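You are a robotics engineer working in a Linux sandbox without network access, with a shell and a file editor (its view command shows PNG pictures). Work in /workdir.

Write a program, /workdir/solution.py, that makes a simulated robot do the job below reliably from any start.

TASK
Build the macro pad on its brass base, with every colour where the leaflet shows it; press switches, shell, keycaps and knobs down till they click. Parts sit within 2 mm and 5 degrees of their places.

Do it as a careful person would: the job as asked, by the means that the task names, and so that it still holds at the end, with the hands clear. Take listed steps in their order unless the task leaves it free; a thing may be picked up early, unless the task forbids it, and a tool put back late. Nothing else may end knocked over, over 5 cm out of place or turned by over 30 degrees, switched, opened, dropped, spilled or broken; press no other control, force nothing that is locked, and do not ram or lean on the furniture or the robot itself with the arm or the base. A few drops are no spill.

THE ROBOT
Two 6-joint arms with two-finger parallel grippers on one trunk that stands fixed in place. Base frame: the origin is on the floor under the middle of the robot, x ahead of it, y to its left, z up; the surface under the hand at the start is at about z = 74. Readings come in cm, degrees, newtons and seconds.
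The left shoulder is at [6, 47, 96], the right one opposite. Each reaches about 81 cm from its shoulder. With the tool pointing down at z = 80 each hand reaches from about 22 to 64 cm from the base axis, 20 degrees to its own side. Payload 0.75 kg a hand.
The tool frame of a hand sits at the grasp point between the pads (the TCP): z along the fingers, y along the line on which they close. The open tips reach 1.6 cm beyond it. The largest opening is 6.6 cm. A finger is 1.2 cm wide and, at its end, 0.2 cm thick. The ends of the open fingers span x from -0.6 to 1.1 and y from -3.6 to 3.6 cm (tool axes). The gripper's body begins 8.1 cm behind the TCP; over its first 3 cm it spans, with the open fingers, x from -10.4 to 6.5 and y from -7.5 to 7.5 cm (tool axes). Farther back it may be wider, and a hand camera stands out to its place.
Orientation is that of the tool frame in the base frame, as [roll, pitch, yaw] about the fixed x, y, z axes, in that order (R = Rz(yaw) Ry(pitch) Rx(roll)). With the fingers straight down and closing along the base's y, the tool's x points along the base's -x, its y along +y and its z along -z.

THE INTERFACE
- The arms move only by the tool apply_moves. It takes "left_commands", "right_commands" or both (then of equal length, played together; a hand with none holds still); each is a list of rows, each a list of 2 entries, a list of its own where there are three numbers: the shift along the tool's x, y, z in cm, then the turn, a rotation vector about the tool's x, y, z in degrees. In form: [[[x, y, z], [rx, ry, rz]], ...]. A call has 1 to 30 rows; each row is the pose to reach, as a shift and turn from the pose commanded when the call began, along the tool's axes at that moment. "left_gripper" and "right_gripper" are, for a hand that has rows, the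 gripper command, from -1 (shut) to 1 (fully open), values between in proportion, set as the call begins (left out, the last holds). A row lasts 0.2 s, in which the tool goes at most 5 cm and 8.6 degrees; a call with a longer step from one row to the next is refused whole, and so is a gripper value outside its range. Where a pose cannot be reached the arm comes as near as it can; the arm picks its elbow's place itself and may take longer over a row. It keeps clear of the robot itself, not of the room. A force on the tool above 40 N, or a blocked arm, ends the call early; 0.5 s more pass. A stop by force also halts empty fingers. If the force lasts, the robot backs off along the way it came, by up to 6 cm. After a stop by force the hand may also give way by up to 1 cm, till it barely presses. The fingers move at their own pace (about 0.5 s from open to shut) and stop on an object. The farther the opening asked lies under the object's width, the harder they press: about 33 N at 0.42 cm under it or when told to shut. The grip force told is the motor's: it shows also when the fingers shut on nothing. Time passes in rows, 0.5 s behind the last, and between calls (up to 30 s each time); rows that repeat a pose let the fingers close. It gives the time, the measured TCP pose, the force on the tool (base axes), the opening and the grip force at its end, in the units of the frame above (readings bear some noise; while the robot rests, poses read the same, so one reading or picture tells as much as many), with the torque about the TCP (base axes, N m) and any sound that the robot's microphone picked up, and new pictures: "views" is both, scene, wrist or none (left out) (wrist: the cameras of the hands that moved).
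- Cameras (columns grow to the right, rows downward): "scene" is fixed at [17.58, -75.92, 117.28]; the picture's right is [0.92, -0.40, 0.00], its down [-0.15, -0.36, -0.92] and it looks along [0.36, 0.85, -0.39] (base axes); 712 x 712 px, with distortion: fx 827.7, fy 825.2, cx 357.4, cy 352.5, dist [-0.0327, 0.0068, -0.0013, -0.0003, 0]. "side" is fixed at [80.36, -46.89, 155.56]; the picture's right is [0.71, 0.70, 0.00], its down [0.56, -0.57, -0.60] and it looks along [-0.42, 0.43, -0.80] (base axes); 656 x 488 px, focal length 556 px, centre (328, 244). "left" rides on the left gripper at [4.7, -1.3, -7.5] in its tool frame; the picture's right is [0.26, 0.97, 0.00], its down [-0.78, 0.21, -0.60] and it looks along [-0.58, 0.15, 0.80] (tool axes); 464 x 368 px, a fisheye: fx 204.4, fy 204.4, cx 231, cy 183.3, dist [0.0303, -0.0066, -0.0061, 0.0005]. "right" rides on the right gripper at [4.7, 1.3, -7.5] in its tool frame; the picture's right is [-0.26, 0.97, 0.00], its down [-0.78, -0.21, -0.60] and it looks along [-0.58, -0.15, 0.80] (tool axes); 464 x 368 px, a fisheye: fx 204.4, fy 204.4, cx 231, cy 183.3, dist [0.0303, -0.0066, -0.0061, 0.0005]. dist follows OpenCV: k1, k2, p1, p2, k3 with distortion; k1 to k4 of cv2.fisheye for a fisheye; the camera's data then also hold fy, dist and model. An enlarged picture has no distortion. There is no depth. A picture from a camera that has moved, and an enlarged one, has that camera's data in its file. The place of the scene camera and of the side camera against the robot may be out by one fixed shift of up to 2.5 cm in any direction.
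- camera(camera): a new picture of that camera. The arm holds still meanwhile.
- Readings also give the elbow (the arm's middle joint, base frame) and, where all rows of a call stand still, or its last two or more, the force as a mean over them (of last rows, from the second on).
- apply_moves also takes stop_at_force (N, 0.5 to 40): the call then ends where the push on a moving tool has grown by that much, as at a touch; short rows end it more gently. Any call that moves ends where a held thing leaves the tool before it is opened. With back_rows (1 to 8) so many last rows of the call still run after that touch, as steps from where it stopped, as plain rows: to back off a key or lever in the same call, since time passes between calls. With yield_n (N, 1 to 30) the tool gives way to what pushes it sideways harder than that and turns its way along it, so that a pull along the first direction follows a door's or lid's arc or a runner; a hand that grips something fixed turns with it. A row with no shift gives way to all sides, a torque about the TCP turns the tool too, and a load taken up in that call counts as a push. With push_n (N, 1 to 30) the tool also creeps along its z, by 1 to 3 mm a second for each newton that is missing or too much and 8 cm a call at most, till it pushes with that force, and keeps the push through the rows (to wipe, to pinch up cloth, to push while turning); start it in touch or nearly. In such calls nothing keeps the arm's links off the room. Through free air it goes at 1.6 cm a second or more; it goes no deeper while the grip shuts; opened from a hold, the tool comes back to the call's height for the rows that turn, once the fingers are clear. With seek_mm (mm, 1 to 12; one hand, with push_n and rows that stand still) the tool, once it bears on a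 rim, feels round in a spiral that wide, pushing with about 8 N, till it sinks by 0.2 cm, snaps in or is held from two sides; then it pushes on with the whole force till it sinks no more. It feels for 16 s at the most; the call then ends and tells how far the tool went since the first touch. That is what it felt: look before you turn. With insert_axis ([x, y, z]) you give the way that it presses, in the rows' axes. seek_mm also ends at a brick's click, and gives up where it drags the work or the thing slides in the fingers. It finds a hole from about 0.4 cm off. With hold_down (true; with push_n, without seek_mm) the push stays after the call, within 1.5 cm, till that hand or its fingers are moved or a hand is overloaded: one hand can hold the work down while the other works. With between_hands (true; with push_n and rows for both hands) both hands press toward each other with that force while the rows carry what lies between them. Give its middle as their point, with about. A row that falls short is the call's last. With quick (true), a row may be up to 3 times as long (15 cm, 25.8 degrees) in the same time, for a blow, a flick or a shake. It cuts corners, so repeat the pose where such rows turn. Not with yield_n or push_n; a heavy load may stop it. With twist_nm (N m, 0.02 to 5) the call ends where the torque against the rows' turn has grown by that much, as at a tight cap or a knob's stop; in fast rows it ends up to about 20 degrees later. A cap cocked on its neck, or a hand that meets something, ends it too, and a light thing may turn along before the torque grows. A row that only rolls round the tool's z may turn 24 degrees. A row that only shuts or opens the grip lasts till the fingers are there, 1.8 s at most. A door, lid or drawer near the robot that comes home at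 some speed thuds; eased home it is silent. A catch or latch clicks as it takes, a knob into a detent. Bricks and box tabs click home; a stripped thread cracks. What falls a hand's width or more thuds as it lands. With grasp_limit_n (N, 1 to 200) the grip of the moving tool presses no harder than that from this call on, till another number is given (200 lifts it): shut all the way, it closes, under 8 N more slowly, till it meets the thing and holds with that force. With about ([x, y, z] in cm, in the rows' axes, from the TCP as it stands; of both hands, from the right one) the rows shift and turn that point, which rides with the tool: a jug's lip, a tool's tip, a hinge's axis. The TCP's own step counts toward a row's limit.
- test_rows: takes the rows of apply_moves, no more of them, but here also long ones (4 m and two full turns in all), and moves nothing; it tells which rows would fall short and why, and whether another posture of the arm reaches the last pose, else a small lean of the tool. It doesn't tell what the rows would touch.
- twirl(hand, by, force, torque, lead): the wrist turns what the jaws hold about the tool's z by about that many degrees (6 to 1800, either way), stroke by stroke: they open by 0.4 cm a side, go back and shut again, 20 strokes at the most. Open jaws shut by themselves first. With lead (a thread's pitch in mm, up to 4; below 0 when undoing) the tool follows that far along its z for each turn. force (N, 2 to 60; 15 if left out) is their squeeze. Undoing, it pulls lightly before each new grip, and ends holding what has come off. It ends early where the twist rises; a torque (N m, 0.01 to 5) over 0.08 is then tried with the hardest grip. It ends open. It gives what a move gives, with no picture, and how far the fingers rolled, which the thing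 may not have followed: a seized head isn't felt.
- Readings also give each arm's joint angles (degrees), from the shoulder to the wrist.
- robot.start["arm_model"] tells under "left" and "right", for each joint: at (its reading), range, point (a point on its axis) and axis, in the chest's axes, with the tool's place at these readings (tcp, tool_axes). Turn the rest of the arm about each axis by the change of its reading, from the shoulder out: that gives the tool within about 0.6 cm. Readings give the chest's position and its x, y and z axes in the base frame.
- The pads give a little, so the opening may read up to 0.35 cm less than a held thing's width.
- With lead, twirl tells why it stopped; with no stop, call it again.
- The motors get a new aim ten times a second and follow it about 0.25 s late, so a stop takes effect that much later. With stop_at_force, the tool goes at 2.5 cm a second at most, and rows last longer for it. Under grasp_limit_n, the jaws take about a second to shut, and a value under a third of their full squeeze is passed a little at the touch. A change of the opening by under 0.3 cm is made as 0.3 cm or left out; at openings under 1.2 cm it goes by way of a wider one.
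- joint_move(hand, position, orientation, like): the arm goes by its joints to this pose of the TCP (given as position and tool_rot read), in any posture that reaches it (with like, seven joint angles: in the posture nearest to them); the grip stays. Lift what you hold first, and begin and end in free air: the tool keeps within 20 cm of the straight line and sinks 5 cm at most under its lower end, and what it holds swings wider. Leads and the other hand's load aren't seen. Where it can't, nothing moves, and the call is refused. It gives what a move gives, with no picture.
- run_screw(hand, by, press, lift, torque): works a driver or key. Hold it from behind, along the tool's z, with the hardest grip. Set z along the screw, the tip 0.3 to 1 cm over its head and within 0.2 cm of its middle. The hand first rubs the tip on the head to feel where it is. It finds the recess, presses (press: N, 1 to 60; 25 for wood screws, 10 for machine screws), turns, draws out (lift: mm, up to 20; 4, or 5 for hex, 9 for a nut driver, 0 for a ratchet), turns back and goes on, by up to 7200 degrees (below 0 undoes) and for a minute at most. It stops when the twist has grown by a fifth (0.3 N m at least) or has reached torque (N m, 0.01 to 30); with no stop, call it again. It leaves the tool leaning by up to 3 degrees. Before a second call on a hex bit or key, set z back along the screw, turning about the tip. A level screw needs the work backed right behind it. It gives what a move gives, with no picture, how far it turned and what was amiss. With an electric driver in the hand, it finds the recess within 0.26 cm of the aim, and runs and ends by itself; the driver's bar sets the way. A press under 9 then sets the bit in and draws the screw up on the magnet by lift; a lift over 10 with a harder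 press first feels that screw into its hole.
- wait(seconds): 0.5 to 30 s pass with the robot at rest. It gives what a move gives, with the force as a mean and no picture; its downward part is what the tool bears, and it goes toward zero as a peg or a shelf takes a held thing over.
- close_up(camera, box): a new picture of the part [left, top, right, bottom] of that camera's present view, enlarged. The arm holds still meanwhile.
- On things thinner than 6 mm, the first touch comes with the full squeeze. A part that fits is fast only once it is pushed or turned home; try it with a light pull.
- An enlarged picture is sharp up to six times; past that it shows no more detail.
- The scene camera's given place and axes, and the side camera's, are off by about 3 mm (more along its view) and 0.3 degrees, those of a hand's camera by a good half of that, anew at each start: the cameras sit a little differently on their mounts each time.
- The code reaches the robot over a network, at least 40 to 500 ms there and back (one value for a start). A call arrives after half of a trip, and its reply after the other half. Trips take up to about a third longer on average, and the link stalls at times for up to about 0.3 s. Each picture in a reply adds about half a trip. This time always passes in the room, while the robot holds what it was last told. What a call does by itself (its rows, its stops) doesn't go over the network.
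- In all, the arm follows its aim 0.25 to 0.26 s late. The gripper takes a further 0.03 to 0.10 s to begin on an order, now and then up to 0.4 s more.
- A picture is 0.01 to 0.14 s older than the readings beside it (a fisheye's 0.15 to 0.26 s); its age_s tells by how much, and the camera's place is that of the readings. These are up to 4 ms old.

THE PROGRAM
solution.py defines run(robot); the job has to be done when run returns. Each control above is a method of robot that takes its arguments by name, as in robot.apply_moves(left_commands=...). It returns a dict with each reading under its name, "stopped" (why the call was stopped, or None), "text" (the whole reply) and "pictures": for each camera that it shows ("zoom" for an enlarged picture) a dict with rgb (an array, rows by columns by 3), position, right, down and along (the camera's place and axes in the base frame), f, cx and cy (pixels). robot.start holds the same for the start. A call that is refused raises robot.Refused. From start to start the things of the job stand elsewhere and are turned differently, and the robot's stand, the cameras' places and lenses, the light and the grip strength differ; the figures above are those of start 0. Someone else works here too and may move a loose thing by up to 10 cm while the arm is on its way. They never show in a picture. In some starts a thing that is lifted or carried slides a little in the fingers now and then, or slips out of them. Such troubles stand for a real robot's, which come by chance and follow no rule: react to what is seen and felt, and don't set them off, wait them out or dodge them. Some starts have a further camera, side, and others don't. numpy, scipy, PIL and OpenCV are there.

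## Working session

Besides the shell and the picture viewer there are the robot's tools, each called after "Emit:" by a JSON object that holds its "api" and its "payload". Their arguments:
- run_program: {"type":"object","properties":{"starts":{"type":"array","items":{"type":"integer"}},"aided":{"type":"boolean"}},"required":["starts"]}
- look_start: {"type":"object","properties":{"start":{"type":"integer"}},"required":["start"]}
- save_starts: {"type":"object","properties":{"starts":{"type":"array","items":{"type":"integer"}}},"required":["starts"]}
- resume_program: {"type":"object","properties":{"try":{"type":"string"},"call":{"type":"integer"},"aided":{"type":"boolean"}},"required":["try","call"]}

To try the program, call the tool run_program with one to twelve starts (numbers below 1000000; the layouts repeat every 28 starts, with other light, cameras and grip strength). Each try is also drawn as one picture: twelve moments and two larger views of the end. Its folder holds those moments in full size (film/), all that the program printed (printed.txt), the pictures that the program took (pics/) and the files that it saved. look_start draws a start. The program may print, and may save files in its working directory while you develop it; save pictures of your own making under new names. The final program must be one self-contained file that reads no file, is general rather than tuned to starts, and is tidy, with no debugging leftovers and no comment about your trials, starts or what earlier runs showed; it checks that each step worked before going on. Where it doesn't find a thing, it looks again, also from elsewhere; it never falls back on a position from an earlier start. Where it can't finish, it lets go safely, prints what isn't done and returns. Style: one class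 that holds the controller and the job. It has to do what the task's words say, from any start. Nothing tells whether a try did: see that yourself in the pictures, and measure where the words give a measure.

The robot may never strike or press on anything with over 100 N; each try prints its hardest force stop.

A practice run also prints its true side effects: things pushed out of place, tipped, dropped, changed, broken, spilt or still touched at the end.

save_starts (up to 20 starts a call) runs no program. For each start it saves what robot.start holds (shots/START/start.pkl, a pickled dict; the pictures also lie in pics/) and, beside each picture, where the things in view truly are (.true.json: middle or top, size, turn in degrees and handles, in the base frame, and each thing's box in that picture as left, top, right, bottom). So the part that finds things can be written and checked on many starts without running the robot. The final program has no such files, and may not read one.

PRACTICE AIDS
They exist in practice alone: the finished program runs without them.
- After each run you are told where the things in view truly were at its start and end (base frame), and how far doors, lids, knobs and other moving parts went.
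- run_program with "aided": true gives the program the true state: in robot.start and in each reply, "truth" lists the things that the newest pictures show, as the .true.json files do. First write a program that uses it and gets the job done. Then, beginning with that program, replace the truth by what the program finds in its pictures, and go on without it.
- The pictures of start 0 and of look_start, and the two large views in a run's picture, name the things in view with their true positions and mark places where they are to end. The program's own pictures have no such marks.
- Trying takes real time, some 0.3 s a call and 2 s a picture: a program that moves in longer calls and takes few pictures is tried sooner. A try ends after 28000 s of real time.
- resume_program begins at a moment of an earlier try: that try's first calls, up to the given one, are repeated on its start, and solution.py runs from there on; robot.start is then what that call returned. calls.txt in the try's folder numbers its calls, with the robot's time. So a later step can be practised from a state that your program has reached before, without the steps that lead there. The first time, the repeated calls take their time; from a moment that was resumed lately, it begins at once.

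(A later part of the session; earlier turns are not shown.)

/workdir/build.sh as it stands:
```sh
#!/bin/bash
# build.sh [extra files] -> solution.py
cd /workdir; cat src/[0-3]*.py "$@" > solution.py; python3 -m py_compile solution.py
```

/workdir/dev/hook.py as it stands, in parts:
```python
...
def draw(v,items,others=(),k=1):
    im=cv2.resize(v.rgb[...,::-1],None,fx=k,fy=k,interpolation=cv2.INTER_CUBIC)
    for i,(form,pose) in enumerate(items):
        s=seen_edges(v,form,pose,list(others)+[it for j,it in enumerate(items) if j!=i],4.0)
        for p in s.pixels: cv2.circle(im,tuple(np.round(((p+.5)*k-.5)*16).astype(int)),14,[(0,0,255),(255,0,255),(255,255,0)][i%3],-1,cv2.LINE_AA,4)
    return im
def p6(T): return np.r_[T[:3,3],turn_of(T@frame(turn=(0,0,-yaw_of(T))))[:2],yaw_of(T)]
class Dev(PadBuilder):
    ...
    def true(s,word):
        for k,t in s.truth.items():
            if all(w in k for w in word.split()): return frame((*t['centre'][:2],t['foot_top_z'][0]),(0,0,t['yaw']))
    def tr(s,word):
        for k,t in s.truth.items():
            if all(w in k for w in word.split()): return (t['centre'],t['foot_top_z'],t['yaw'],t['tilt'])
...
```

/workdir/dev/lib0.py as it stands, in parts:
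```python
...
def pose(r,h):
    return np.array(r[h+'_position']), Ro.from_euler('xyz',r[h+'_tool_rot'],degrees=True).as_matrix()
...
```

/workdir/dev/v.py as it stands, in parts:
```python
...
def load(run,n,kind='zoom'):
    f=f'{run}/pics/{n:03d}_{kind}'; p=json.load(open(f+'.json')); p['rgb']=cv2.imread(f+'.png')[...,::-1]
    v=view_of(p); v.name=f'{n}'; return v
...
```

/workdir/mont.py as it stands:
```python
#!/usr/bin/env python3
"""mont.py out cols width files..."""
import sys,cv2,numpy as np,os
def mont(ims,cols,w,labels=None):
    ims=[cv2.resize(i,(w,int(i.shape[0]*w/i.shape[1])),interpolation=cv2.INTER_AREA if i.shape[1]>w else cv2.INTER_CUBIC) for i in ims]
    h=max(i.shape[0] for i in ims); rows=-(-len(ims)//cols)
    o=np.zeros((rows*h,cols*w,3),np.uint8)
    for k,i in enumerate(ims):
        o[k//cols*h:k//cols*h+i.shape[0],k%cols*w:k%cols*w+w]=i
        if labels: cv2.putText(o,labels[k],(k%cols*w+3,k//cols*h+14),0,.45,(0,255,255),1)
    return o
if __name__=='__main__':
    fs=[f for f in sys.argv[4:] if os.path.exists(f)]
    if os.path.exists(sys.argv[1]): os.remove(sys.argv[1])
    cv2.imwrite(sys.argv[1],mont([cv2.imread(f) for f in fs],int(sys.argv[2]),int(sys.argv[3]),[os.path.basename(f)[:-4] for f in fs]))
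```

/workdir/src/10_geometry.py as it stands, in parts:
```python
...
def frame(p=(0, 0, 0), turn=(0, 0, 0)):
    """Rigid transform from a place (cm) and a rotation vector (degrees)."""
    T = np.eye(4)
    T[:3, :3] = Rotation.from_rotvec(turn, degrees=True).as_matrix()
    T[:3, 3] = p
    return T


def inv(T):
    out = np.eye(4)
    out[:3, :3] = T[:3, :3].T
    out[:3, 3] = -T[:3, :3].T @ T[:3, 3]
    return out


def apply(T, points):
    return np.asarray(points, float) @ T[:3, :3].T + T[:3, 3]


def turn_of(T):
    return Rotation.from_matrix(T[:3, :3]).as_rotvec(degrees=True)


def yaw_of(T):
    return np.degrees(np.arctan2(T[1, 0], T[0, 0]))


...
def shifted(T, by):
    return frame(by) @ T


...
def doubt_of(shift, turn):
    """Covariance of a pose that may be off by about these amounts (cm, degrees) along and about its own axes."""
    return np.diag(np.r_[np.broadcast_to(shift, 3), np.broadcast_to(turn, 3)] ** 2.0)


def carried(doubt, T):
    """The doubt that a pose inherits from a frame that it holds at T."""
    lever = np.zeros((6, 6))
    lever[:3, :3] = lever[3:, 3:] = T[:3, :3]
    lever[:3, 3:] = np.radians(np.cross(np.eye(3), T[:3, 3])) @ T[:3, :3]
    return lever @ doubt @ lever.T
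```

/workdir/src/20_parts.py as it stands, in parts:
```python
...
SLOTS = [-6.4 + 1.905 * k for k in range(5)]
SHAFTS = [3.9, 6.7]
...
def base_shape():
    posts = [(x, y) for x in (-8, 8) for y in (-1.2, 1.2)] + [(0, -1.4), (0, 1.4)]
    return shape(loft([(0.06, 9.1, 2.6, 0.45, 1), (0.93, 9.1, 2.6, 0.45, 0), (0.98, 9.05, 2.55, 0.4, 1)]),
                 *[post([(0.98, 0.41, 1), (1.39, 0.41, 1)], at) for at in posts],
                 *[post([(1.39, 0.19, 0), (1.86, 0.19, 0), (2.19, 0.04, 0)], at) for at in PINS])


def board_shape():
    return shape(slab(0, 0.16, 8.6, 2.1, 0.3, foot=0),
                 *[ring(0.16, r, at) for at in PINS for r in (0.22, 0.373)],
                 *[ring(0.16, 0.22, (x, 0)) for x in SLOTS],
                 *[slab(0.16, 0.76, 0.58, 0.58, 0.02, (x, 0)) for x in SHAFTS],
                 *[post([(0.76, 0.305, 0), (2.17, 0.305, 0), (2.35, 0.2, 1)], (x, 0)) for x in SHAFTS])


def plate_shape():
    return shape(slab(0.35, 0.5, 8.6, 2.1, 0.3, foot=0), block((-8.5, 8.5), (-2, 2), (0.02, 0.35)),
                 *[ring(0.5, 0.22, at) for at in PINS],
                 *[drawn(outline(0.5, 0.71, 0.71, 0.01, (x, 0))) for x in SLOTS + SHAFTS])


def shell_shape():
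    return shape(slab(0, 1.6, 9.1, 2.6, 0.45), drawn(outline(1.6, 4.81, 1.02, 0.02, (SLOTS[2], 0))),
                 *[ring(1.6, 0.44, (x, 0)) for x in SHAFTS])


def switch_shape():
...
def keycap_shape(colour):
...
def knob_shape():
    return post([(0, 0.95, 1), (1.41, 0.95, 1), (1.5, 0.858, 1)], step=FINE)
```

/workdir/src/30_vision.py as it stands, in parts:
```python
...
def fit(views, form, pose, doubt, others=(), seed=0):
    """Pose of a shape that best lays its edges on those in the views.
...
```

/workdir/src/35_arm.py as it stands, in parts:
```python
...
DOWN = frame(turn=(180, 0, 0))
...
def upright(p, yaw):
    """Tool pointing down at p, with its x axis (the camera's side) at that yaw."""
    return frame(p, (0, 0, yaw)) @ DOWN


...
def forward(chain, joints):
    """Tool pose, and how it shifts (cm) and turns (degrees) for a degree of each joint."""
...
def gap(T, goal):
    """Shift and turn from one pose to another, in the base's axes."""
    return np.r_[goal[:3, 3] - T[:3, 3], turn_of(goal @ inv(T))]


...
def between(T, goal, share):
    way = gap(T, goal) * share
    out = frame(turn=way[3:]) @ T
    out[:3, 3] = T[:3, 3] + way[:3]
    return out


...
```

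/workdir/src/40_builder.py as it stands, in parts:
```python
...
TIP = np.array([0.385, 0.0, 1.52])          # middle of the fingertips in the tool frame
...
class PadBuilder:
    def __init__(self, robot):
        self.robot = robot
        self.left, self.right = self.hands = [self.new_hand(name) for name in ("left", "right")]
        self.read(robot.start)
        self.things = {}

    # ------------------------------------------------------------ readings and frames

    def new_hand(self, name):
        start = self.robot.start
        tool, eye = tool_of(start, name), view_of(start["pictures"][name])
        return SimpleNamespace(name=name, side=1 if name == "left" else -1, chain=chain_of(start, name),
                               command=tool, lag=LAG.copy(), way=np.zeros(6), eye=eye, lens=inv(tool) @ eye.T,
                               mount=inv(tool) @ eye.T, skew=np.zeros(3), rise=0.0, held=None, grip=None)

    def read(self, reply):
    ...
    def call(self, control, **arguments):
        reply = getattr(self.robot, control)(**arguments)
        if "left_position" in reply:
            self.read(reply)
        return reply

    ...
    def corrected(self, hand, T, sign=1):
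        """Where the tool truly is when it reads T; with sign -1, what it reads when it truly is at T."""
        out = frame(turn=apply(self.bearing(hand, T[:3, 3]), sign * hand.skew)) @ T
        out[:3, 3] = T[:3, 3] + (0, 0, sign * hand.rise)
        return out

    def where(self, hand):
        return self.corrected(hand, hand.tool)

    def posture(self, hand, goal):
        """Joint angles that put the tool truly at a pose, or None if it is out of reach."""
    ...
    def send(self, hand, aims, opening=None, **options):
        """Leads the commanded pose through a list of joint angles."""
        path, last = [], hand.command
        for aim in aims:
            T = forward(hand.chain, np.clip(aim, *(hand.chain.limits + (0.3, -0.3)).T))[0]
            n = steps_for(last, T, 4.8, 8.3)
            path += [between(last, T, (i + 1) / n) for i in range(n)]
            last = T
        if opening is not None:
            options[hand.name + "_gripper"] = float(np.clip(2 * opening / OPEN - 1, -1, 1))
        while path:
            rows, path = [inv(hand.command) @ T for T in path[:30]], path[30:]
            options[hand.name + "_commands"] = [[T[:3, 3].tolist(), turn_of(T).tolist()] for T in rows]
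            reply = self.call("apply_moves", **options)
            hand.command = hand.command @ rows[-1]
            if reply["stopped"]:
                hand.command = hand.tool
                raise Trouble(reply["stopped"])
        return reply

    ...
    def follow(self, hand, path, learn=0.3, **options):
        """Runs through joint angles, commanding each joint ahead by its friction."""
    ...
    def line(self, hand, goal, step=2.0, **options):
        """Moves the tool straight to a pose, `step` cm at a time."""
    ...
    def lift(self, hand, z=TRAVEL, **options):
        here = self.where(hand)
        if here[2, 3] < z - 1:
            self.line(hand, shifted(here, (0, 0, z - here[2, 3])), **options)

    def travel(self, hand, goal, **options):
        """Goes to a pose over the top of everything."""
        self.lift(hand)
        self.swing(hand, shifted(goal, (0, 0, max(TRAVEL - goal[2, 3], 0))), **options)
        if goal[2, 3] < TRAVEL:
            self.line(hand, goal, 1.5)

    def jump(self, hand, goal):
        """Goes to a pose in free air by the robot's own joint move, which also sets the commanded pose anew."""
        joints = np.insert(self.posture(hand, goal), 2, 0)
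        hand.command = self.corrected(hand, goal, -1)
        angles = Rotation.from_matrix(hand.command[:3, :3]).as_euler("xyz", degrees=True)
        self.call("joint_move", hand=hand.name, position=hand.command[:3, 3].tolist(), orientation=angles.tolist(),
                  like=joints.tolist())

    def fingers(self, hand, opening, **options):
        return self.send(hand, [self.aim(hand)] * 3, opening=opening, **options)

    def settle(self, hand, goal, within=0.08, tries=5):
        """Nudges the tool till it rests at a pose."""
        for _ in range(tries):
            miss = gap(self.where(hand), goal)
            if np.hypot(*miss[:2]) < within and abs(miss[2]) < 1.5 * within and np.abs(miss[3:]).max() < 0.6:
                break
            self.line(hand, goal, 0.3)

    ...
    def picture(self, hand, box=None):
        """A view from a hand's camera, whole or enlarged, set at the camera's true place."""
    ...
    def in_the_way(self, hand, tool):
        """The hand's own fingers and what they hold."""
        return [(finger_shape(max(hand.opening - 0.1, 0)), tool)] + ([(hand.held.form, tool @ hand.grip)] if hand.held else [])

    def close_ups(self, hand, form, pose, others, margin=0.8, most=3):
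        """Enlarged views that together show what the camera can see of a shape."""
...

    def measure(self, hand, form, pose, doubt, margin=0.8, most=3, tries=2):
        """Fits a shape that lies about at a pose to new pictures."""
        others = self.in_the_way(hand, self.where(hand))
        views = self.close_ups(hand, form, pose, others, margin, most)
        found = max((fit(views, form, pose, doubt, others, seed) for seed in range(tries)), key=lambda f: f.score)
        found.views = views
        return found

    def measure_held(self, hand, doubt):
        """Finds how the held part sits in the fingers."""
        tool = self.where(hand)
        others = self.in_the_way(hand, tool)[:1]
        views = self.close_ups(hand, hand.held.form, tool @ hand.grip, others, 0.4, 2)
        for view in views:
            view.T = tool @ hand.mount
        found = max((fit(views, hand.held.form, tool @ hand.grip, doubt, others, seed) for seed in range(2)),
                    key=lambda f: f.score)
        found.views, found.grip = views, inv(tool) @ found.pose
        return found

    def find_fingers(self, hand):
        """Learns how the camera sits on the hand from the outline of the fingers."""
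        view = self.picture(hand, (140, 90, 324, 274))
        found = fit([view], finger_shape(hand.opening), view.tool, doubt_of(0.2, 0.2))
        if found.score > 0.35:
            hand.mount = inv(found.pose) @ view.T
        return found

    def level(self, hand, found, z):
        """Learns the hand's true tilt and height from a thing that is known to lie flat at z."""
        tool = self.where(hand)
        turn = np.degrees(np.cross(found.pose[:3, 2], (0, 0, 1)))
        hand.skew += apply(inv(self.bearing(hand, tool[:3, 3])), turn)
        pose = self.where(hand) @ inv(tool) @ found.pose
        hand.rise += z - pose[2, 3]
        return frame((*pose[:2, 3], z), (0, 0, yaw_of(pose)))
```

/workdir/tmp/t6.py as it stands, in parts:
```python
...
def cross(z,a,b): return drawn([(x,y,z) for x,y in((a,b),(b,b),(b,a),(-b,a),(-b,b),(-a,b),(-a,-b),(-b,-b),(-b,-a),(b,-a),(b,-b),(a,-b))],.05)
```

```bash
cd /workdir && cat > tmp/e5.py <<'EOF'
def tipped(p,yaw):
    T=upright(p,yaw); return T@frame(-TIP)
def run(robot):
    b=Dev(robot); L,R=b.hands; out=[]
    b.jump(L,upright((32,30,90),90)); b.jump(R,upright((30,-25,90),-90))
    for h in b.hands:
        b.fingers(h,3.); f=b.find_fingers(h); b.fingers(h,6.6)
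    base=base_shape(); B=b.true('base')
    def views(h,B,yaws,tag):
        for yaw,back,z in yaws:
            d=np.array([np.cos(np.radians(yaw)),np.sin(np.radians(yaw)),0])
            T=upright(B[:3,3]-back*d+(0,0,z),yaw)
            if b.posture(h,T) is None: continue
            b.travel(h,T)
            f=PadBuilder.measure(b,h,base,B,doubt_of(.6,2)+carried(doubt_of(.3,3),inv(B)@T),2,tries=3)
            f=fit(f.views,base,f.pose,doubt_of(.1,.5),b.in_the_way(h,b.where(h)))
            f=fit(f.views,base,f.pose,doubt_of(.1,.5),b.in_the_way(h,b.where(h)))
            out.append((tag,h.name,h.joints.copy(),f.views[0].tool,f.pose,f.doubt,f.score))
    views(L,B,[(90,0,6),(90,-3,10),(45,0,7),(135,0,7),(180,0,7),(180,-3,12),(225,0,7),(0,3,7),(-90,3,7)],0)
    B[:3,3]+=(0,0,0)
    G=tipped((*B[:2,3],74.5),yaw_of(B)+180)
    b.travel(L,shifted(G,(0,0,2))); b.settle(L,shifted(G,(0,0,1.5)),.15); b.line(L,G,.5); b.fingers(L,0)
    W=tipped((29,-3.7,74.6),90); b.line(L,W,1.,learn=0); b.follow(L,[L.joints],learn=0); b.fingers(L,6.6); b.lift(L,80)
    B=frame((30,-3,74),(0,0,-90))
    views(L,B,[(90,0,6),(90,-3,10),(45,0,7),(135,0,7),(180,0,7),(0,0,7),(-90,0,7)],1)
    b.travel(L,upright((32,30,90),90))
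    views(R,B,[(-90,0,6),(-90,-3,10),(-45,0,7),(-135,0,7),(180,0,7),(0,0,7),(135,0,7)],1)
    pickle.dump((out,{h.name:h.chain for h in b.hands}),open('cal.pkl','wb')); print(b.tr('base'))
EOF
./build.sh src/40_builder.py dev/hook.py tmp/e5.py
```

```text
(no output)
```

Emit:
{"api": "run_program", "payload": {"starts": [7], "aided": true}}

```text
start 7: the program crashed; ended at 20 s after 12 calls; force stops 0; side effects: none; picture: runs/016_start7/film.png
truly, at the start (base frame, cm): green pad board middle [55.6, 41.6, 76.4], turned -86.0 degrees; silver pad plate middle [63.1, 36.5, 75.4], turned -90.0 degrees; cream pad shell middle [46.5, 30.8, 76.0], turned 97.0 degrees; teal pad switch middle [55.5, -22.4, 75.8], turned -94.0 degrees; orange pad switch middle [56.3, -9.9, 75.8], turned -94.0 degrees; purple pad switch middle [55.2, -26.6, 75.8], turned -94.0 degrees; pink pad switch middle [56.0, -14.1, 75.8], turned -94.0 degrees; white pad switch middle [55.8, -18.2, 75.8], turned -94.0 degrees; red pad keycap middle [51.1, -13.5, 75.0], turned -94.0 degrees; yellow pad keycap middle [50.2, -26.7, 75.0], turned -94.0 degrees; green pad keycap middle [50.8, -17.9, 75.0], turned -94.0 degrees; blue pad keycap middle [51.3, -9.1, 75.0], turned -94.0 degrees; grey pad keycap middle [50.5, -22.3, 75.0], turned -94.0 degrees; gold pad knob middle [45.6, -21.1, 75.1], turned -94.0 degrees; silver pad knob middle [46.0, -14.1, 75.1], turned -94.0 degrees; brass pad base middle [49.0, 10.0, 75.1], turned -90.0 degrees
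truly, at the end (base frame, cm): green pad board middle [55.6, 41.6, 76.4], turned -86.0 degrees; silver pad plate middle [63.1, 36.5, 75.4], turned -90.0 degrees; cream pad shell middle [46.5, 30.8, 76.0], turned 97.0 degrees; teal pad switch middle [55.5, -22.4, 75.8], turned -94.0 degrees; orange pad switch middle [56.3, -9.9, 75.8], turned -94.0 degrees; purple pad switch middle [55.2, -26.6, 75.8], turned -94.0 degrees; pink pad switch middle [56.0, -14.1, 75.8], turned -94.0 degrees; white pad switch middle [55.8, -18.2, 75.8], turned -94.0 degrees; red pad keycap middle [51.1, -13.5, 75.0], turned -94.0 degrees; yellow pad keycap middle [50.2, -26.7, 75.0], turned -94.0 degrees; green pad keycap middle [50.8, -17.9, 75.0], turned -94.0 degrees; blue pad keycap middle [51.3, -9.1, 75.0], turned -94.0 degrees; grey pad keycap middle [50.5, -22.3, 75.0], turned -94.0 degrees; gold pad knob middle [45.6, -21.1, 75.1], turned -94.0 degrees; silver pad knob middle [46.0, -14.1, 75.1], turned -94.0 degrees; brass pad base middle [49.0, 10.0, 75.1], turned -90.0 degrees
Traceback (most recent call last):
  File "solution.py", line 812, in run
    views(L,B,[(90,0,6),(90,-3,10),(45,0,7),(135,0,7),(180,0,7),(180,-3,12),(225,0,7),(0,3,7),(-90,3,7)],0)
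    ~~~~~^^^^^^^^^^^^^^^^^^^^^^^^^^^^^^^^^^^^^^^^^^^^^^^^^^^^^^^^^^^^^^^^^^^^^^^^^^^^^^^^^^^^^^^^^^^^^^^^^^
  File "solution.py", line 810, in views
    f=fit(f.views,base,f.pose,doubt_of(.1,.5),b.in_the_way(h,b.where(h)))
          ^^^^^^^
AttributeError: 'types.SimpleNamespace' object has no attribute 'views'
```

```bash
cd /workdir && cat > tmp/a6.py <<'EOF'
exec(open('dev/v.py').read())
from scipy.optimize import least_squares
out,ch=pickle.load(open(sys.argv[1]+'/cal.pkl','rb'))
B0=frame((49,10,74),(0,0,-90))
def bearing(c,p):
    o=p-c.points[1]; return frame(turn=(0,0,np.degrees(np.arctan2(o[1],o[0]))))
B1=frame((30,-3,74),(0,0,-90))
def model(kind,x,h,q,T):
    c=ch[h]
    if kind=='joint': return forward(c,q+x[:6])[0]@inv(forward(c,q)[0])@T
    if kind=='hand': return T@frame(x[:3],x[3:6])
    if kind=='plane':
        R=bearing(c,T[:3,3]); o=frame(turn=apply(R,x[3:6]))@T; o[:3,3]=T[:3,3]+apply(R,x[:3]); return o
    if kind=='joint+hand': return forward(c,q+x[:6])[0]@inv(forward(c,q)[0])@T@frame(x[6:9],x[9:12])
    if kind=='plane+hand': return model('plane',x,h,q,T)@frame(x[6:9],x[9:12])
for kind in ('hand','plane','joint','plane+hand','joint+hand'):
    def res(x,raw=False):
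        B=[B0,B1@frame((x[0],x[1],0),(0,0,x[2]))]; r=[]
        for tag,h,q,T,P,D,s in out:
            Tt=B[tag]@inv(P)@T; M=model(kind,x[3:15] if h=='left' else x[15:],h,q,T)
            e=inv(P)@T@inv(M)@B[tag]; e=np.r_[e[:3,3],turn_of(e)]
            r.append(gap(M,Tt) if raw else np.linalg.solve(np.linalg.cholesky(D+doubt_of(.02,.05)),e))
        return np.array(r) if raw else np.r_[np.concatenate(r),x*.1]
    s=least_squares(res,np.zeros(27),loss='soft_l1'); print(kind,round(s.cost),s.x[:3],'\n L',s.x[3:15],'\n R',s.x[15:]); R=res(s.x,True); print('  rms',np.sqrt((R**2).mean(0)))
for (tag,h,q,T,P,D,sc),r in zip(out,R): print(tag,h[0],round(yaw_of(T)),round(sc,2),r,np.sqrt(np.diag(D))[3:])
EOF
python3 tmp/a6.py $(ls -d runs/* | tail -1)
```

```text
Traceback (most recent call last):
  File "/workdir/tmp/a6.py", line 3, in <module>
    out,ch=pickle.load(open(sys.argv[1]+'/cal.pkl','rb'))
                       ~~~~^^^^^^^^^^^^^^^^^^^^^^^^^^^^^
FileNotFoundError: [Errno 2] No such file or directory: 'runs/016_start7/cal.pkl'
```

```bash
cd /workdir && python3 - <<'EOF'
s=open('tmp/e5.py').read()
s=s.replace("            f=fit(f.views,base,f.pose,doubt_of(.1,.5),b.in_the_way(h,b.where(h)))\n"*2,"            V=f.views\n"+"            f=fit(V,base,f.pose,doubt_of(.1,.5),b.in_the_way(h,b.where(h)))\n"*2).replace("f.views[0].tool","V[0].tool")
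open('tmp/e5.py','w').write(s)
EOF
./build.sh src/40_builder.py dev/hook.py tmp/e5.py
```

```text
(no output)
```

Emit:
{"api": "run_program", "payload": {"starts": [7], "aided": true}}

```text
start 7: the program crashed; ended at 122 s after 66 calls; force stops 0; side effects: none; picture: runs/017_start7/film.png
truly, at the start (base frame, cm): green pad board middle [55.6, 41.6, 76.4], turned -86.0 degrees; silver pad plate middle [63.1, 36.5, 75.4], turned -90.0 degrees; cream pad shell middle [46.5, 30.8, 76.0], turned 97.0 degrees; teal pad switch middle [55.5, -22.4, 75.8], turned -94.0 degrees; orange pad switch middle [56.3, -9.9, 75.8], turned -94.0 degrees; purple pad switch middle [55.2, -26.6, 75.8], turned -94.0 degrees; pink pad switch middle [56.0, -14.1, 75.8], turned -94.0 degrees; white pad switch middle [55.8, -18.2, 75.8], turned -94.0 degrees; red pad keycap middle [51.1, -13.5, 75.0], turned -94.0 degrees; yellow pad keycap middle [50.2, -26.7, 75.0], turned -94.0 degrees; green pad keycap middle [50.8, -17.9, 75.0], turned -94.0 degrees; blue pad keycap middle [51.3, -9.1, 75.0], turned -94.0 degrees; grey pad keycap middle [50.5, -22.3, 75.0], turned -94.0 degrees; gold pad knob middle [45.6, -21.1, 75.1], turned -94.0 degrees; silver pad knob middle [46.0, -14.1, 75.1], turned -94.0 degrees; brass pad base middle [49.0, 10.0, 75.1], turned -90.0 degrees
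truly, at the end (base frame, cm): green pad board middle [55.6, 41.6, 76.4], turned -86.0 degrees; silver pad plate middle [63.1, 36.5, 75.4], turned -90.0 degrees; cream pad shell middle [46.5, 30.8, 76.0], turned 97.0 degrees; teal pad switch middle [55.5, -22.4, 75.8], turned -94.0 degrees; orange pad switch middle [56.3, -9.9, 75.8], turned -94.0 degrees; purple pad switch middle [55.2, -26.6, 75.8], turned -94.0 degrees; pink pad switch middle [56.0, -14.1, 75.8], turned -94.0 degrees; white pad switch middle [55.8, -18.2, 75.8], turned -94.0 degrees; red pad keycap middle [51.1, -13.5, 75.0], turned -94.0 degrees; yellow pad keycap middle [50.2, -26.7, 75.0], turned -94.0 degrees; green pad keycap middle [50.8, -17.9, 75.0], turned -94.0 degrees; blue pad keycap middle [51.3, -9.1, 75.0], turned -94.0 degrees; grey pad keycap middle [50.5, -22.3, 75.0], turned -94.0 degrees; gold pad knob middle [45.6, -21.1, 75.1], turned -94.0 degrees; silver pad knob middle [46.0, -14.1, 75.1], turned -94.0 degrees; brass pad base middle [40.4, 4.0, 75.1], turned -91.0 degrees
Traceback (most recent call last):
  File "solution.py", line 819, in run
    views(L,B,[(90,0,6),(90,-3,10),(45,0,7),(135,0,7),(180,0,7),(0,0,7),(-90,0,7)],1)
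    ~~~~~^^^^^^^^^^^^^^^^^^^^^^^^^^^^^^^^^^^^^^^^^^^^^^^^^^^^^^^^^^^^^^^^^^^^^^^^^^^^
  File "solution.py", line 807, in views
    b.travel(h,T)
    ~~~~~~~~^^^^^
  File "solution.py", line 662, in travel
    self.swing(hand, shifted(goal, (0, 0, max(TRAVEL - goal[2, 3], 0))), **options)
    ~~~~~~~~~~^^^^^^^^^^^^^^^^^^^^^^^^^^^^^^^^^^^^^^^^^^^^^^^^^^^^^^^^^^^^^^^^^^^^^
  File "solution.py", line 652, in swing
    return self.follow(hand, [hand.joints + s * (joints - hand.joints) for s in shares], learn=0.15, **options)
           ~~~~~~~~~~~^^^^^^^^^^^^^^^^^^^^^^^^^^^^^^^^^^^^^^^^^^^^^^^^^^^^^^^^^^^^^^^^^^^^^^^^^^^^^^^^^^^^^^^^^
  File "solution.py", line 631, in follow
    reply = self.send(hand, aims, **options)
  File "solution.py", line 611, in send
    options[hand.name + "_commands"] = [[T[:3, 3].tolist(), turn_of(T).tolist()] for T in rows]
                                                            ~~~~~~~^^^
  File "solution.py", line 33, in turn_of
    return Rotation.from_matrix(T[:3, :3]).as_rotvec(degrees=True)
           ~~~~~~~~~~~~~~~~~~~~^^^^^^^^^^^
  File "scipy/spatial/transform/_rotation.pyx", line 1143, in scipy.spatial.transform._rotation.Rotation.from_matrix
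ValueError: Non-positive determinant (left-handed or null coordinate frame) in rotation matrix 0: [[ 0. -0.  0.]
 [-0.  0. -0.]
 [ 0. -0.  0.]].
```

```bash
cd /workdir && python3 tmp/a6.py $(ls -d runs/* | tail -1)
```

```text
Traceback (most recent call last):
  File "/workdir/tmp/a6.py", line 3, in <module>
    out,ch=pickle.load(open(sys.argv[1]+'/cal.pkl','rb'))
                       ~~~~^^^^^^^^^^^^^^^^^^^^^^^^^^^^^
FileNotFoundError: [Errno 2] No such file or directory: 'runs/017_start7/cal.pkl'
```

```bash
cd /workdir && python3 - <<'EOF'
s=open('src/40_builder.py').read()
s=s.replace("""            rows, path = [inv(hand.command) @ T for T in path[:30]], path[30:]
""","""            rows = [inv(hand.command) @ T for T in path[:30]]
""").replace("""            hand.command = hand.command @ rows[-1]
""","""            hand.command, path = path[len(rows) - 1], path[30:]
""").replace("path += [between(last, T, (i + 1) / n) for i in range(n)]","path += [between(last, T, i / n) for i in range(1, n)] + [T]")
open('src/40_builder.py','w').write(s)
EOF
./build.sh src/40_builder.py dev/hook.py tmp/e5.py
```

```text
(no output)
```

Emit:
{"api": "run_program", "payload": {"starts": [7], "aided": true}}

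```text
start 7: the program ran to its end; ended at 256 s after 136 calls; force stops 0; side effects: none; picture: runs/018_start7/film.png
truly, at the start (base frame, cm): green pad board middle [55.6, 41.6, 76.4], turned -86.0 degrees; silver pad plate middle [63.1, 36.5, 75.4], turned -90.0 degrees; cream pad shell middle [46.5, 30.8, 76.0], turned 97.0 degrees; teal pad switch middle [55.5, -22.4, 75.8], turned -94.0 degrees; orange pad switch middle [56.3, -9.9, 75.8], turned -94.0 degrees; purple pad switch middle [55.2, -26.6, 75.8], turned -94.0 degrees; pink pad switch middle [56.0, -14.1, 75.8], turned -94.0 degrees; white pad switch middle [55.8, -18.2, 75.8], turned -94.0 degrees; red pad keycap middle [51.1, -13.5, 75.0], turned -94.0 degrees; yellow pad keycap middle [50.2, -26.7, 75.0], turned -94.0 degrees; green pad keycap middle [50.8, -17.9, 75.0], turned -94.0 degrees; blue pad keycap middle [51.3, -9.1, 75.0], turned -94.0 degrees; grey pad keycap middle [50.5, -22.3, 75.0], turned -94.0 degrees; gold pad knob middle [45.6, -21.1, 75.1], turned -94.0 degrees; silver pad knob middle [46.0, -14.1, 75.1], turned -94.0 degrees; brass pad base middle [49.0, 10.0, 75.1], turned -90.0 degrees
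truly, at the end (base frame, cm): green pad board middle [55.6, 41.6, 76.4], turned -86.0 degrees; silver pad plate middle [63.1, 36.5, 75.4], turned -90.0 degrees; cream pad shell middle [46.5, 30.8, 76.0], turned 97.0 degrees; teal pad switch middle [55.5, -22.4, 75.8], turned -94.0 degrees; orange pad switch middle [56.3, -9.9, 75.8], turned -94.0 degrees; purple pad switch middle [55.2, -26.6, 75.8], turned -94.0 degrees; pink pad switch middle [56.0, -14.1, 75.8], turned -94.0 degrees; white pad switch middle [55.8, -18.2, 75.8], turned -94.0 degrees; red pad keycap middle [51.1, -13.5, 75.0], turned -94.0 degrees; yellow pad keycap middle [50.2, -26.7, 75.0], turned -94.0 degrees; green pad keycap middle [50.8, -17.9, 75.0], turned -94.0 degrees; blue pad keycap middle [51.3, -9.1, 75.0], turned -94.0 degrees; grey pad keycap middle [50.5, -22.3, 75.0], turned -94.0 degrees; gold pad knob middle [45.6, -21.1, 75.1], turned -94.0 degrees; silver pad knob middle [46.0, -14.1, 75.1], turned -94.0 degrees; brass pad base middle [29.8, -3.3, 75.1], turned -90.0 degrees
([29.8, -3.3, 75.1], [74.0, 76.2], -90.0, 0)
```

```bash
cd /workdir && python3 tmp/a6.py $(ls -d runs/* | tail -1)
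```

```text
hand 1149 [-0.2   0.03 -0.21] 
 L [ 0.03  0.    0.28 -0.21 -1.1   1.24 -0.   -0.   -0.    0.    0.    0.  ] 
 R [-0.28 -0.04 -0.01 -0.23 -0.56  0.83  0.    0.    0.    0.    0.    0.  ]
  rms [0.36 0.74 0.27 1.3  4.14 0.12]
plane 429 [ 0.12 -0.11 -0.3 ] 
 L [ 0.14 -0.28 -0.26 -0.27 -1.6  -1.33 -0.    0.   -0.   -0.   -0.    0.  ] 
 R [ 0.92  0.99 -0.01 -2.96 -2.36 -0.88  0.    0.    0.    0.    0.    0.  ]
  rms [0.5  0.38 0.27 0.29 4.74 0.12]
joint 433 [ 0.09 -0.13 -0.29] 
 L [ 0.18 -0.78  2.06  0.33 -2.81 -1.25  0.   -0.   -0.   -0.    0.   -0.  ] 
 R [ 2.32  0.42 -0.62 -3.48 -1.9   4.91  0.    0.    0.    0.    0.    0.  ]
  rms [0.5  0.39 0.28 0.3  4.7  0.12]
plane+hand 354 [ 0.13 -0.1  -0.32] 
 L [ 0.13 -0.26 -0.89 -0.5  -1.59  3.88 -0.07 -0.   -0.63 -0.27  0.    5.21] 
 R [-0.52  2.29 34.01 -2.33 -2.18 -0.46 -0.09  0.   34.05  0.76  0.7   0.46]
  rms [0.46 0.32 0.27 0.42 4.49 0.12]
joint+hand 365 [ 0.09 -0.12 -0.29] 
 L [ 0.07 -0.14  2.27  0.58 -3.62 -1.98 -0.06 -0.   -0.72 -0.33 -0.   -0.55] 
 R [ 1.72  4.69 -0.74 -2.54 -5.7   2.8  -0.04  0.06 -3.8   0.81  0.85  1.23]
  rms [0.48 0.38 0.27 0.49 4.33 0.12]
0 l 90 0.67 [ 0.01  0.03  0.04 -0.1   0.2   0.04] [0.33 0.12 0.04]
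0 l 90 0.62 [-0.08 -0.09  0.13  0.39 -0.43  0.1 ] [0.36 0.14 0.04]
0 l 45 0.66 [ 0.01 -0.05  0.05  0.39  0.23 -0.2 ] [0.31 0.16 0.06]
0 l 135 0.63 [-0.06  0.04  0.01 -0.23 -0.36 -0.06] [0.3  0.17 0.08]
0 l 180 0.48 [ 0.92  0.82  0.7  -1.02  9.96 -0.4 ] [0.41 0.28 0.06]
0 l 180 0.7 [-0.01 -0.01  0.09 -0.02 -0.08  0.13] [0.22 0.19 0.08]
0 l -135 0.68 [ 0.04  0.05  0.07  0.04  0.49 -0.16] [0.31 0.15 0.06]
0 l 0 0.69 [ 0.18 -0.06  0.07  0.03  1.06  0.12] [0.39 0.26 0.07]
0 l -90 0.68 [ 0.01  0.02  0.05 -0.23 -0.19 -0.02] [0.36 0.13 0.05]
1 l 90 0.67 [-0.01 -0.02 -0.06  0.14 -0.26  0.03] [0.32 0.12 0.04]
1 l 90 0.66 [-0.08 -0.13  0.    0.55 -0.45 -0.04] [0.37 0.15 0.04]
1 l 45 0.69 [ 0.02  0.02 -0.1  -0.06  0.18 -0.01] [0.3  0.14 0.06]
1 l 135 0.73 [-0.03  0.03 -0.08 -0.17 -0.23 -0.02] [0.32 0.17 0.08]
1 l -180 0.71 [-0.02  0.04 -0.08 -0.14 -0.37 -0.01] [0.25 0.17 0.06]
1 l 0 0.68 [-0.04  0.01 -0.06 -0.08 -0.23  0.07] [0.26 0.15 0.06]
1 l -90 0.67 [-0.07  0.01 -0.02 -0.07 -0.7  -0.  ] [0.32 0.13 0.04]
1 r -90 0.49 [ 0.68 -1.24  0.07  0.79  7.1   0.01] [0.45 0.19 0.05]
1 r -90 0.65 [-0.2  -0.05 -0.25  0.46 -0.97  0.1 ] [0.33 0.14 0.04]
1 r -45 0.66 [ 0.01  0.09 -0.14  0.2  -0.12  0.1 ] [0.33 0.14 0.05]
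1 r -135 0.56 [ 1.35 -0.83  0.67  1.38 11.5  -0.03] [0.47 0.3  0.08]
1 r 180 0.48 [ 1.42 -0.59  0.76  0.75 12.   -0.08] [0.43 0.3  0.07]
1 r 0 0.59 [-0.03  0.08 -0.13 -0.61 -0.32 -0.02] [0.28 0.17 0.07]
1 r 135 0.67 [ 0.13  0.01 -0.03 -0.   -1.18  0.09] [0.34 0.16 0.07]
```

```bash
cd /workdir && python3 - <<'EOF'
s=open('src/10_geometry.py').read()
s=s[:s.index('def carried')]+'''def lever(T):
    """How a small shift and turn of a frame that stands at T show in the frame around it."""
    out = np.zeros((6, 6))
    out[:3, :3] = out[3:, 3:] = T[:3, :3]
    out[:3, 3:] = np.radians(np.cross(np.eye(3), T[:3, 3])) @ T[:3, :3]
    return out


def change_of(T):
    return np.r_[T[:3, 3], turn_of(T)]


'''
open('src/10_geometry.py','w').write(s)
s=open('src/40_builder.py').read()
s=s.replace('''        self.left, self.right = self.hands = [self.new_hand(name) for name in ("left", "right")]
        self.read(robot.start)
        self.things = {}
''','''        self.left, self.right = self.hands = [self.new_hand(name) for name in ("left", "right")]
        self.things = things_of_the_job()
        self.pad = self.things["base"]
        for k, item in enumerate(self.hands + list(self.things.values())):
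            item.block = slice(6 * k, 6 * k + 6)
        self.doubt = np.kron(np.eye(2 + len(self.things)), doubt_of(0.4, 2.5))
        self.read(robot.start)
''')
s=s.replace("skew=np.zeros(3), rise=0.0, held=None, grip=None)","error=np.zeros(6), looked=tool, held=None, grip=None)")
s=s.replace('''sign * hand.skew)) @ T
        out[:3, 3] = T[:3, 3] + (0, 0, sign * hand.rise)''','''sign * hand.error[3:])) @ T
        out[:3, 3] = T[:3, 3] + sign * hand.error[:3]''')
a=s.index('    def measure(self'); b=s.index('    def measure_held')
s=s[:a]+'''    def suppose(self, thing, pose, doubt):
        """Forgets what was known of a thing's place, for a new guess."""
        thing.pose = pose
        self.doubt[thing.block] = self.doubt[:, thing.block] = 0
        self.doubt[thing.block, thing.block] = doubt

    def loosen(self, item, doubt):
        self.doubt[item.block, item.block] += doubt

    def measure(self, hand, thing, most=3):
        """Fits a thing to new pictures, and learns both its place and the hand's error from that."""
        way = gap(hand.looked, hand.tool)
        self.loosen(hand, doubt_of(0.016, 0.05) * (np.linalg.norm(way[:3]) + np.linalg.norm(way[3:]) / 10))
        hand.looked, tool = hand.tool, self.where(hand)
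        effect = np.zeros((6, len(self.doubt)))
        effect[:, thing.block] = np.eye(6)
        effect[:, hand.block] = -lever(inv(thing.pose) @ frame(tool[:3, 3]))
        effect[:, hand.block][:, 3:] = effect[:, hand.block][:, 3:] @ self.bearing(hand, tool[:3, 3])[:3, :3]
        doubt = effect @ self.doubt @ effect.T + doubt_of(0.02, 0.15)
        others = self.in_the_way(hand, tool)
        views = self.close_ups(hand, thing.form, thing.pose, others, 0.3 + 2.5 * np.sqrt(doubt[:2, :2].max()), most)
        found = self.best_fit(views, thing.form, thing.pose, doubt, others, thing.good)
        found.ok = found.score > thing.good
        if found.ok:
            gain = self.doubt @ effect.T @ np.linalg.inv(doubt)
            change = gain @ change_of(inv(thing.pose) @ found.pose)
            self.doubt -= gain @ (doubt - found.doubt) @ gain.T
            for each in self.hands:
                each.error += change[each.block]
            for each in self.things.values():
                if each.pose is not None:
                    each.pose = each.pose @ frame(*change[each.block].reshape(2, 3))
        return found

    def best_fit(self, views, form, pose, doubt, others, good):
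        found = []
        while len(found) < 2 or (len(found) < 8 and max(f.score for f in found) < good + 0.1):
            found.append(fit(views, form, pose, doubt, others, len(found)))
        return max(found, key=lambda f: f.score)

'''+s[b:]
a=s.index('        found = max((fit(views, hand.held.form'); b=s.index('    def find_fingers')
s=s[:a]+'''        found = self.best_fit(views, hand.held.form, tool @ hand.grip, doubt, others, hand.held.good)
        found.ok = found.score > hand.held.good
        if found.ok:
            hand.grip = inv(tool) @ found.pose
        return found

'''+s[b:]
s=s[:s.index('    def level')]
open('src/40_builder.py','w').write(s)
EOF
cat >> src/20_parts.py <<'EOF'

def things_of_the_job():
    """The parts in the leaflet's order, each with its seat on the base and the way that it is held.

    `width` lies between the fingers, whose tips are `tips` above its underside; it starts to
    mate `entry` above its seat, and `good` is the least score that a fit of its shape must have.
    """
    def part(name, kind, form, seat, width, tips, entry, good):
        return SimpleNamespace(name=name, kind=kind, form=form, seat=frame(seat), width=width, tips=tips,
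                               entry=entry, good=good, pose=None)

    parts = [part("base", "base", base_shape(), (0, 0, 0), 5.2, 0.3, 0, 0.5),
             part("board", "board", board_shape(), (0, 0, 1.39), 4.2, -0.25, 0.8, 0.5),
             part("plate", "plate", plate_shape(), (0, 0, 1.55), 4.2, 0.1, 2.2, 0.5)]
    parts += [part(colour + " switch", "switch", switch_shape(), (x, 0, 1.55), 1.39, 0.72, 0.8, 0.4)
              for colour, x in zip(("teal", "orange", "purple", "pink", "white"), SLOTS)]
    parts += [part("shell", "shell", shell_shape(), (0, 0, 0.98), 5.2, 0.6, 2.8, 0.5)]
    parts += [part(colour + " keycap", "keycap", keycap_shape(colour), (x, 0, 2.75), 1.8, 0.3, 0.4, 0.45)
              for colour, x in zip(("red", "yellow", "green", "blue", "grey"), SLOTS)]
    parts += [part(colour + " knob", "knob", knob_shape(), (x, 0, 2.7), 1.9, 0.5, 1.1, 0.4)
              for colour, x in zip(("gold", "silver"), SHAFTS)]
    return {p.name: p for p in parts}

EOF
python3 - <<'EOF'
s=open('/workdir/dev/hook.py').read()
s=s[:s.index('    def measure(s')]+'''    def picture(s,hand,box=None):
        v=super().picture(hand,box); s.pics=getattr(s,'pics',0)+1; v.index=s.pics; return v
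    def best_fit(s,views,form,pose,doubt,others,good):
        t=time.process_time(); f=super().best_fit(views,form,pose,doubt,others,good); s.shots+=1
        if views:
            ims=[cv2.resize(draw(v,[(form,f.pose)],others),(464,464)) for v in views]; cv2.imwrite(f'v{s.shots:03d}_m.jpg',np.hstack(ims),[cv2.IMWRITE_JPEG_QUALITY,90])
            pickle.dump(dict(views=[{k:x for k,x in vars(v).items() if k not in('rgb','slopes','half')} for v in views],form=form,pose=pose,doubt=doubt,others=others,found=f,name=s.what),open(f'f{s.shots:03d}.pkl','wb'))
        print(f'  [{s.n}] v{s.shots} {s.what}',p6(f.pose),'d',gap(pose,f.pose),f'{f.score:.2f} n{f.count} {time.process_time()-t:.1f}s'); return f
    def measure(s,hand,thing,*a,**k):
        s.what=thing.name; return super().measure(hand,thing,*a,**k)
    def measure_held(s,hand,*a,**k):
        s.what='held '+hand.held.name; return super().measure_held(hand,*a,**k)
    def rel(s,word):
        for c in ('left','right','scene'): s.call('camera',camera=c)
        a,b=s.true('base'),s.true(word); print('TRUE',word,p6(inv(a)@b)[[0,1,2,5]],'tilt',s.tr(word)[3],'base',p6(a)[[0,1,5]])
'''
open('/workdir/dev/hook.py','w').write(s)
EOF
cat > tmp/e6.py <<'EOF'
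def tipped(p,yaw): return upright(p,yaw)@frame(-TIP)
def grasp(t,turn): return frame((0,0,t.tips),(0,0,turn))@DOWN@frame(-TIP)
FLAT=doubt_of((.5,.5,.02),(.05,.05,2))
def pick(b,h,t,turn):
    top=t.form.edges[:,2].max()
    G=t.pose@grasp(t,turn); b.travel(h,shifted(G,(0,0,top-t.tips+2.5)),opening=min(t.width+1.6,6.6)); b.measure(h,t)
    G=t.pose@grasp(t,turn); U=shifted(G,(0,0,1.2)); b.line(h,U,.7); b.settle(h,U,.12); b.measure(h,t)
    G=t.pose@grasp(t,turn); b.line(h,shifted(G,(0,0,.3)),.3); b.line(h,G,.3); b.settle(h,G,.08,3); print('at',gap(G,b.where(h)),h.force)
    b.follow(h,[h.joints],learn=0); b.fingers(h,0); print('grip',h.opening,h.force,gap(G,b.where(h)))
    h.held,h.grip=t,inv(b.where(h))@t.pose; b.line(h,shifted(b.where(h),(0,0,3)),.7); b.measure_held(h,doubt_of(.12,1.5))
def put(b,h,t,off,err=(0,0,0)):
    goal=lambda: b.pad.pose@frame(err)@t.seat@inv(h.grip)
    b.travel(h,shifted(goal(),(0,0,t.entry+1.5))@frame((off,0,0))); b.measure_held(h,doubt_of(.08,1)); b.measure(h,b.pad)
    U=shifted(goal(),(0,0,t.entry+.5)); b.line(h,U,.6); b.settle(h,U,.1); b.measure(h,b.pad)
    z=t.entry+.3
    while z>-.35:
        G=shifted(goal(),(0,0,z)); b.line(h,G,.3,learn=.3 if z>t.entry else 0); e=change_of(inv(b.pad.pose@t.seat)@b.where(h)@h.grip); print(f'z {z:.2f}',e,h.force,h.opening); z-=.2
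def release(b,h,t):
    b.follow(h,[h.joints],learn=0); b.fingers(h,t.width+1); h.held=None; b.line(h,shifted(b.where(h),(0,0,3)),.7); b.rel(t.name)
def setup(b):
    L,R=b.hands
    b.jump(L,upright((32,30,90),90)); b.jump(R,upright((30,-25,90),-90))
    for h in b.hands:
        b.fingers(h,3.); f=b.find_fingers(h); b.fingers(h,6.6)
    for n,t in b.things.items(): b.suppose(t,b.true(n),FLAT)
def run(robot):
    b=Dev(robot); L,R=b.hands; setup(b); base=b.pad
    for p,yaw in ((0,3,10),90),((-4,0,9),180),((0,0,6),90):
        b.travel(L,upright(base.pose[:3,3]+p,yaw)); b.measure(L,base); print(L.error,p6(base.pose))
    G=base.pose@grasp(base,180); b.line(L,shifted(G,(0,0,1)),1); b.line(L,G,.4); b.fingers(L,0)
    W=frame((29,-3,74.1),(0,0,-90))@grasp(base,180); b.line(L,W,1.,learn=0); b.follow(L,[L.joints],learn=0)
    P=b.where(L)@inv(grasp(base,180)); b.suppose(base,frame((*P[:2,3],74),(0,0,yaw_of(P))),FLAT); b.fingers(L,6.6); b.lift(L,80); b.measure(L,base); print(L.error)
    t=b.things['board']; pick(b,L,t,180); put(b,L,t,3.5); release(b,L,t)
    b.travel(L,upright((40,25,88),90))
EOF
./build.sh src/40_builder.py dev/hook.py tmp/e6.py
```

```text
(no output)
```

Emit:
{"api": "run_program", "payload": {"starts": [9], "aided": true}}

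```text
start 9: the program ran to its end; ended at 96 s after 73 calls; force stops 0; side effects: none; picture: runs/019_start9/film.png
truly, at the start (base frame, cm): green pad board middle [55.0, 41.5, 76.4], turned -90.0 degrees; silver pad plate middle [63.1, 41.5, 75.4], turned -90.0 degrees; cream pad shell middle [45.2, 41.8, 76.1], turned -101.0 degrees; teal pad switch middle [56.5, -15.7, 75.8], turned -90.0 degrees; orange pad switch middle [56.5, -3.1, 75.8], turned -90.0 degrees; purple pad switch middle [56.5, -19.9, 75.8], turned -90.0 degrees; pink pad switch middle [56.5, -7.3, 75.8], turned -90.0 degrees; white pad switch middle [56.5, -11.5, 75.8], turned -90.0 degrees; red pad keycap middle [51.5, -7.1, 75.0], turned -90.0 degrees; yellow pad keycap middle [51.5, -20.3, 75.0], turned -90.0 degrees; green pad keycap middle [51.5, -11.5, 75.0], turned -90.0 degrees; blue pad keycap middle [51.5, -2.7, 75.0], turned -90.0 degrees; grey pad keycap middle [51.5, -15.9, 75.0], turned -90.0 degrees; gold pad knob middle [46.5, -15.0, 75.1], turned -90.0 degrees; silver pad knob middle [46.5, -8.0, 75.1], turned -90.0 degrees; black key parts tray middle [51.5, -11.5, 74.7], turned -90.0 degrees
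truly, at the end (base frame, cm): green pad board middle [29.7, -3.0, 76.7], turned -91.0 degrees; silver pad plate middle [63.1, 41.5, 75.4], turned -90.0 degrees; cream pad shell middle [45.2, 41.8, 76.1], turned -101.0 degrees; teal pad switch middle [54.9, -18.0, 75.8], turned -70.0 degrees; orange pad switch middle [50.8, -6.2, 75.8], turned -71.0 degrees; purple pad switch middle [56.4, -22.0, 75.8], turned -70.0 degrees; pink pad switch middle [52.1, -10.1, 75.8], turned -70.0 degrees; white pad switch middle [53.5, -14.1, 75.8], turned -70.0 degrees; red pad keycap middle [47.4, -11.6, 75.0], turned -70.0 degrees; yellow pad keycap middle [51.8, -24.0, 75.0], turned -70.0 degrees; green pad keycap middle [48.8, -15.7, 75.0], turned -70.0 degrees; blue pad keycap middle [46.0, -7.4, 75.0], turned -71.0 degrees; grey pad keycap middle [50.3, -19.9, 75.0], turned -70.0 degrees; gold pad knob middle [45.3, -20.7, 75.1], turned -70.0 degrees; silver pad knob middle [43.0, -14.0, 75.1], turned -71.0 degrees; black key parts tray middle [48.8, -15.8, 74.7], turned -70.0 degrees
  [12] v1 base [ 48.8   15.29  74.36  -1.35   2.33 -87.09] d [-0.2   0.29  0.36 -1.29  2.37  2.88] 0.70 n1060 0.3s
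[-0.04 -0.2  -0.29  2.38 -1.24 -1.79] [ 49.06  15.3   74.    -0.     0.   -88.92]
  [17] v2 base [ 48.91  15.21  74.16   0.07  -0.15 -88.8 ] d [-0.15 -0.09  0.16  0.07 -0.15  0.12] 0.76 n884 0.1s
[ 0.05 -0.06 -0.43  2.23 -1.13 -2.06] [ 48.98  15.33  74.    -0.     0.01 -89.11]
  [22] v3 base [ 49.11  15.38  73.98   0.3   -0.03 -89.13] d [ 0.13  0.04 -0.02  0.3  -0.04 -0.02] 0.71 n1186 0.2s
[-0.05 -0.07 -0.42  2.03 -1.23 -1.8 ] [ 48.99  15.34  74.    -0.     0.01 -88.86]
  [31] v4 base [ 29.81  -2.32  74.08   0.11   0.1  -89.84] d [ 0.    0.02  0.08  0.11  0.1  -0.37] 0.66 n1182 0.5s
[-0.05 -0.08 -0.49  2.06 -1.34 -1.76]
  [36] v5 board [ 54.92  41.59  74.92   0.07  -0.   -88.65] d [-0.08  0.09 -0.28  0.07 -0.    1.35] 0.79 n767 0.4s
  [39] v6 board [ 54.96  41.57  75.2    0.28   0.13 -88.63] d [0.02 0.01 0.   0.28 0.12 0.19] 0.76 n749 0.2s
at [-0.04 -0.06 -0.06 -0.02 -0.04 -0.04] [-2.7  0.4  1.2]
grip 4.09 [-0.8  0.4  0.7] [-0.02 -0.11 -0.1   0.08 -0.04 -0.24]
  [46] v7 held board [ 54.82  41.52  78.26   0.19   0.23 -88.79] d [-0.02 -0.03  0.03  0.29  0.03 -0.05] 0.71 n703 0.2s
  [51] v8 held board [ 29.82   1.22  77.64   0.1   -0.17 -89.97] d [ 0.   -0.   -0.01 -0.01 -0.03 -0.01] 0.78 n707 0.2s
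  [53] v9 base [ 29.88  -2.4   74.17  -0.45  -0.11 -89.72] d [ 0.05 -0.04  0.16 -0.45 -0.11  0.21] 0.63 n360 0.2s
  [57] v10 base [ 29.78  -2.39  74.05  -0.1   -0.06 -90.1 ] d [-0.06 -0.03  0.04 -0.09 -0.06 -0.17] 0.60 n253 0.5s
z 1.10 [ 0.14  0.07  1.15  0.03 -0.22 -0.17] [ 1.5 -3.8 -2.5] 4.09
z 0.90 [ 0.12 -0.06  0.92 -0.07 -0.34  0.22] [ 0.7 -1.8 -1.1] 4.09
z 0.70 [-0.07 -0.01  0.65  0.13  0.27 -0.05] [-1.7  3.8  1.1] 4.09
z 0.50 [-0.07 -0.02  0.58  0.03  0.38 -0.15] [-1.3  2.4  2.4] 4.09
z 0.30 [ 0.01 -0.01  0.22  0.13  0.07 -0.16] [ 1.  -1.1  1. ] 4.09
z 0.10 [ 0.01 -0.    0.09  0.23 -0.03 -0.06] [ 0.8 -2.   1.8] 4.09
z -0.10 [ 0.09  0.01  0.09 -0.07 -0.23 -0.07] [-4.3  8.1  4.8] 4.09
z -0.30 [ 0.08  0.02  0.08  0.13 -0.13 -0.07] [-1.1  2.8 11.4] 4.09
TRUE board [0.1 0.  1.5 0. ] tilt 0 base [ 29.7  -2.9 -91. ]
```

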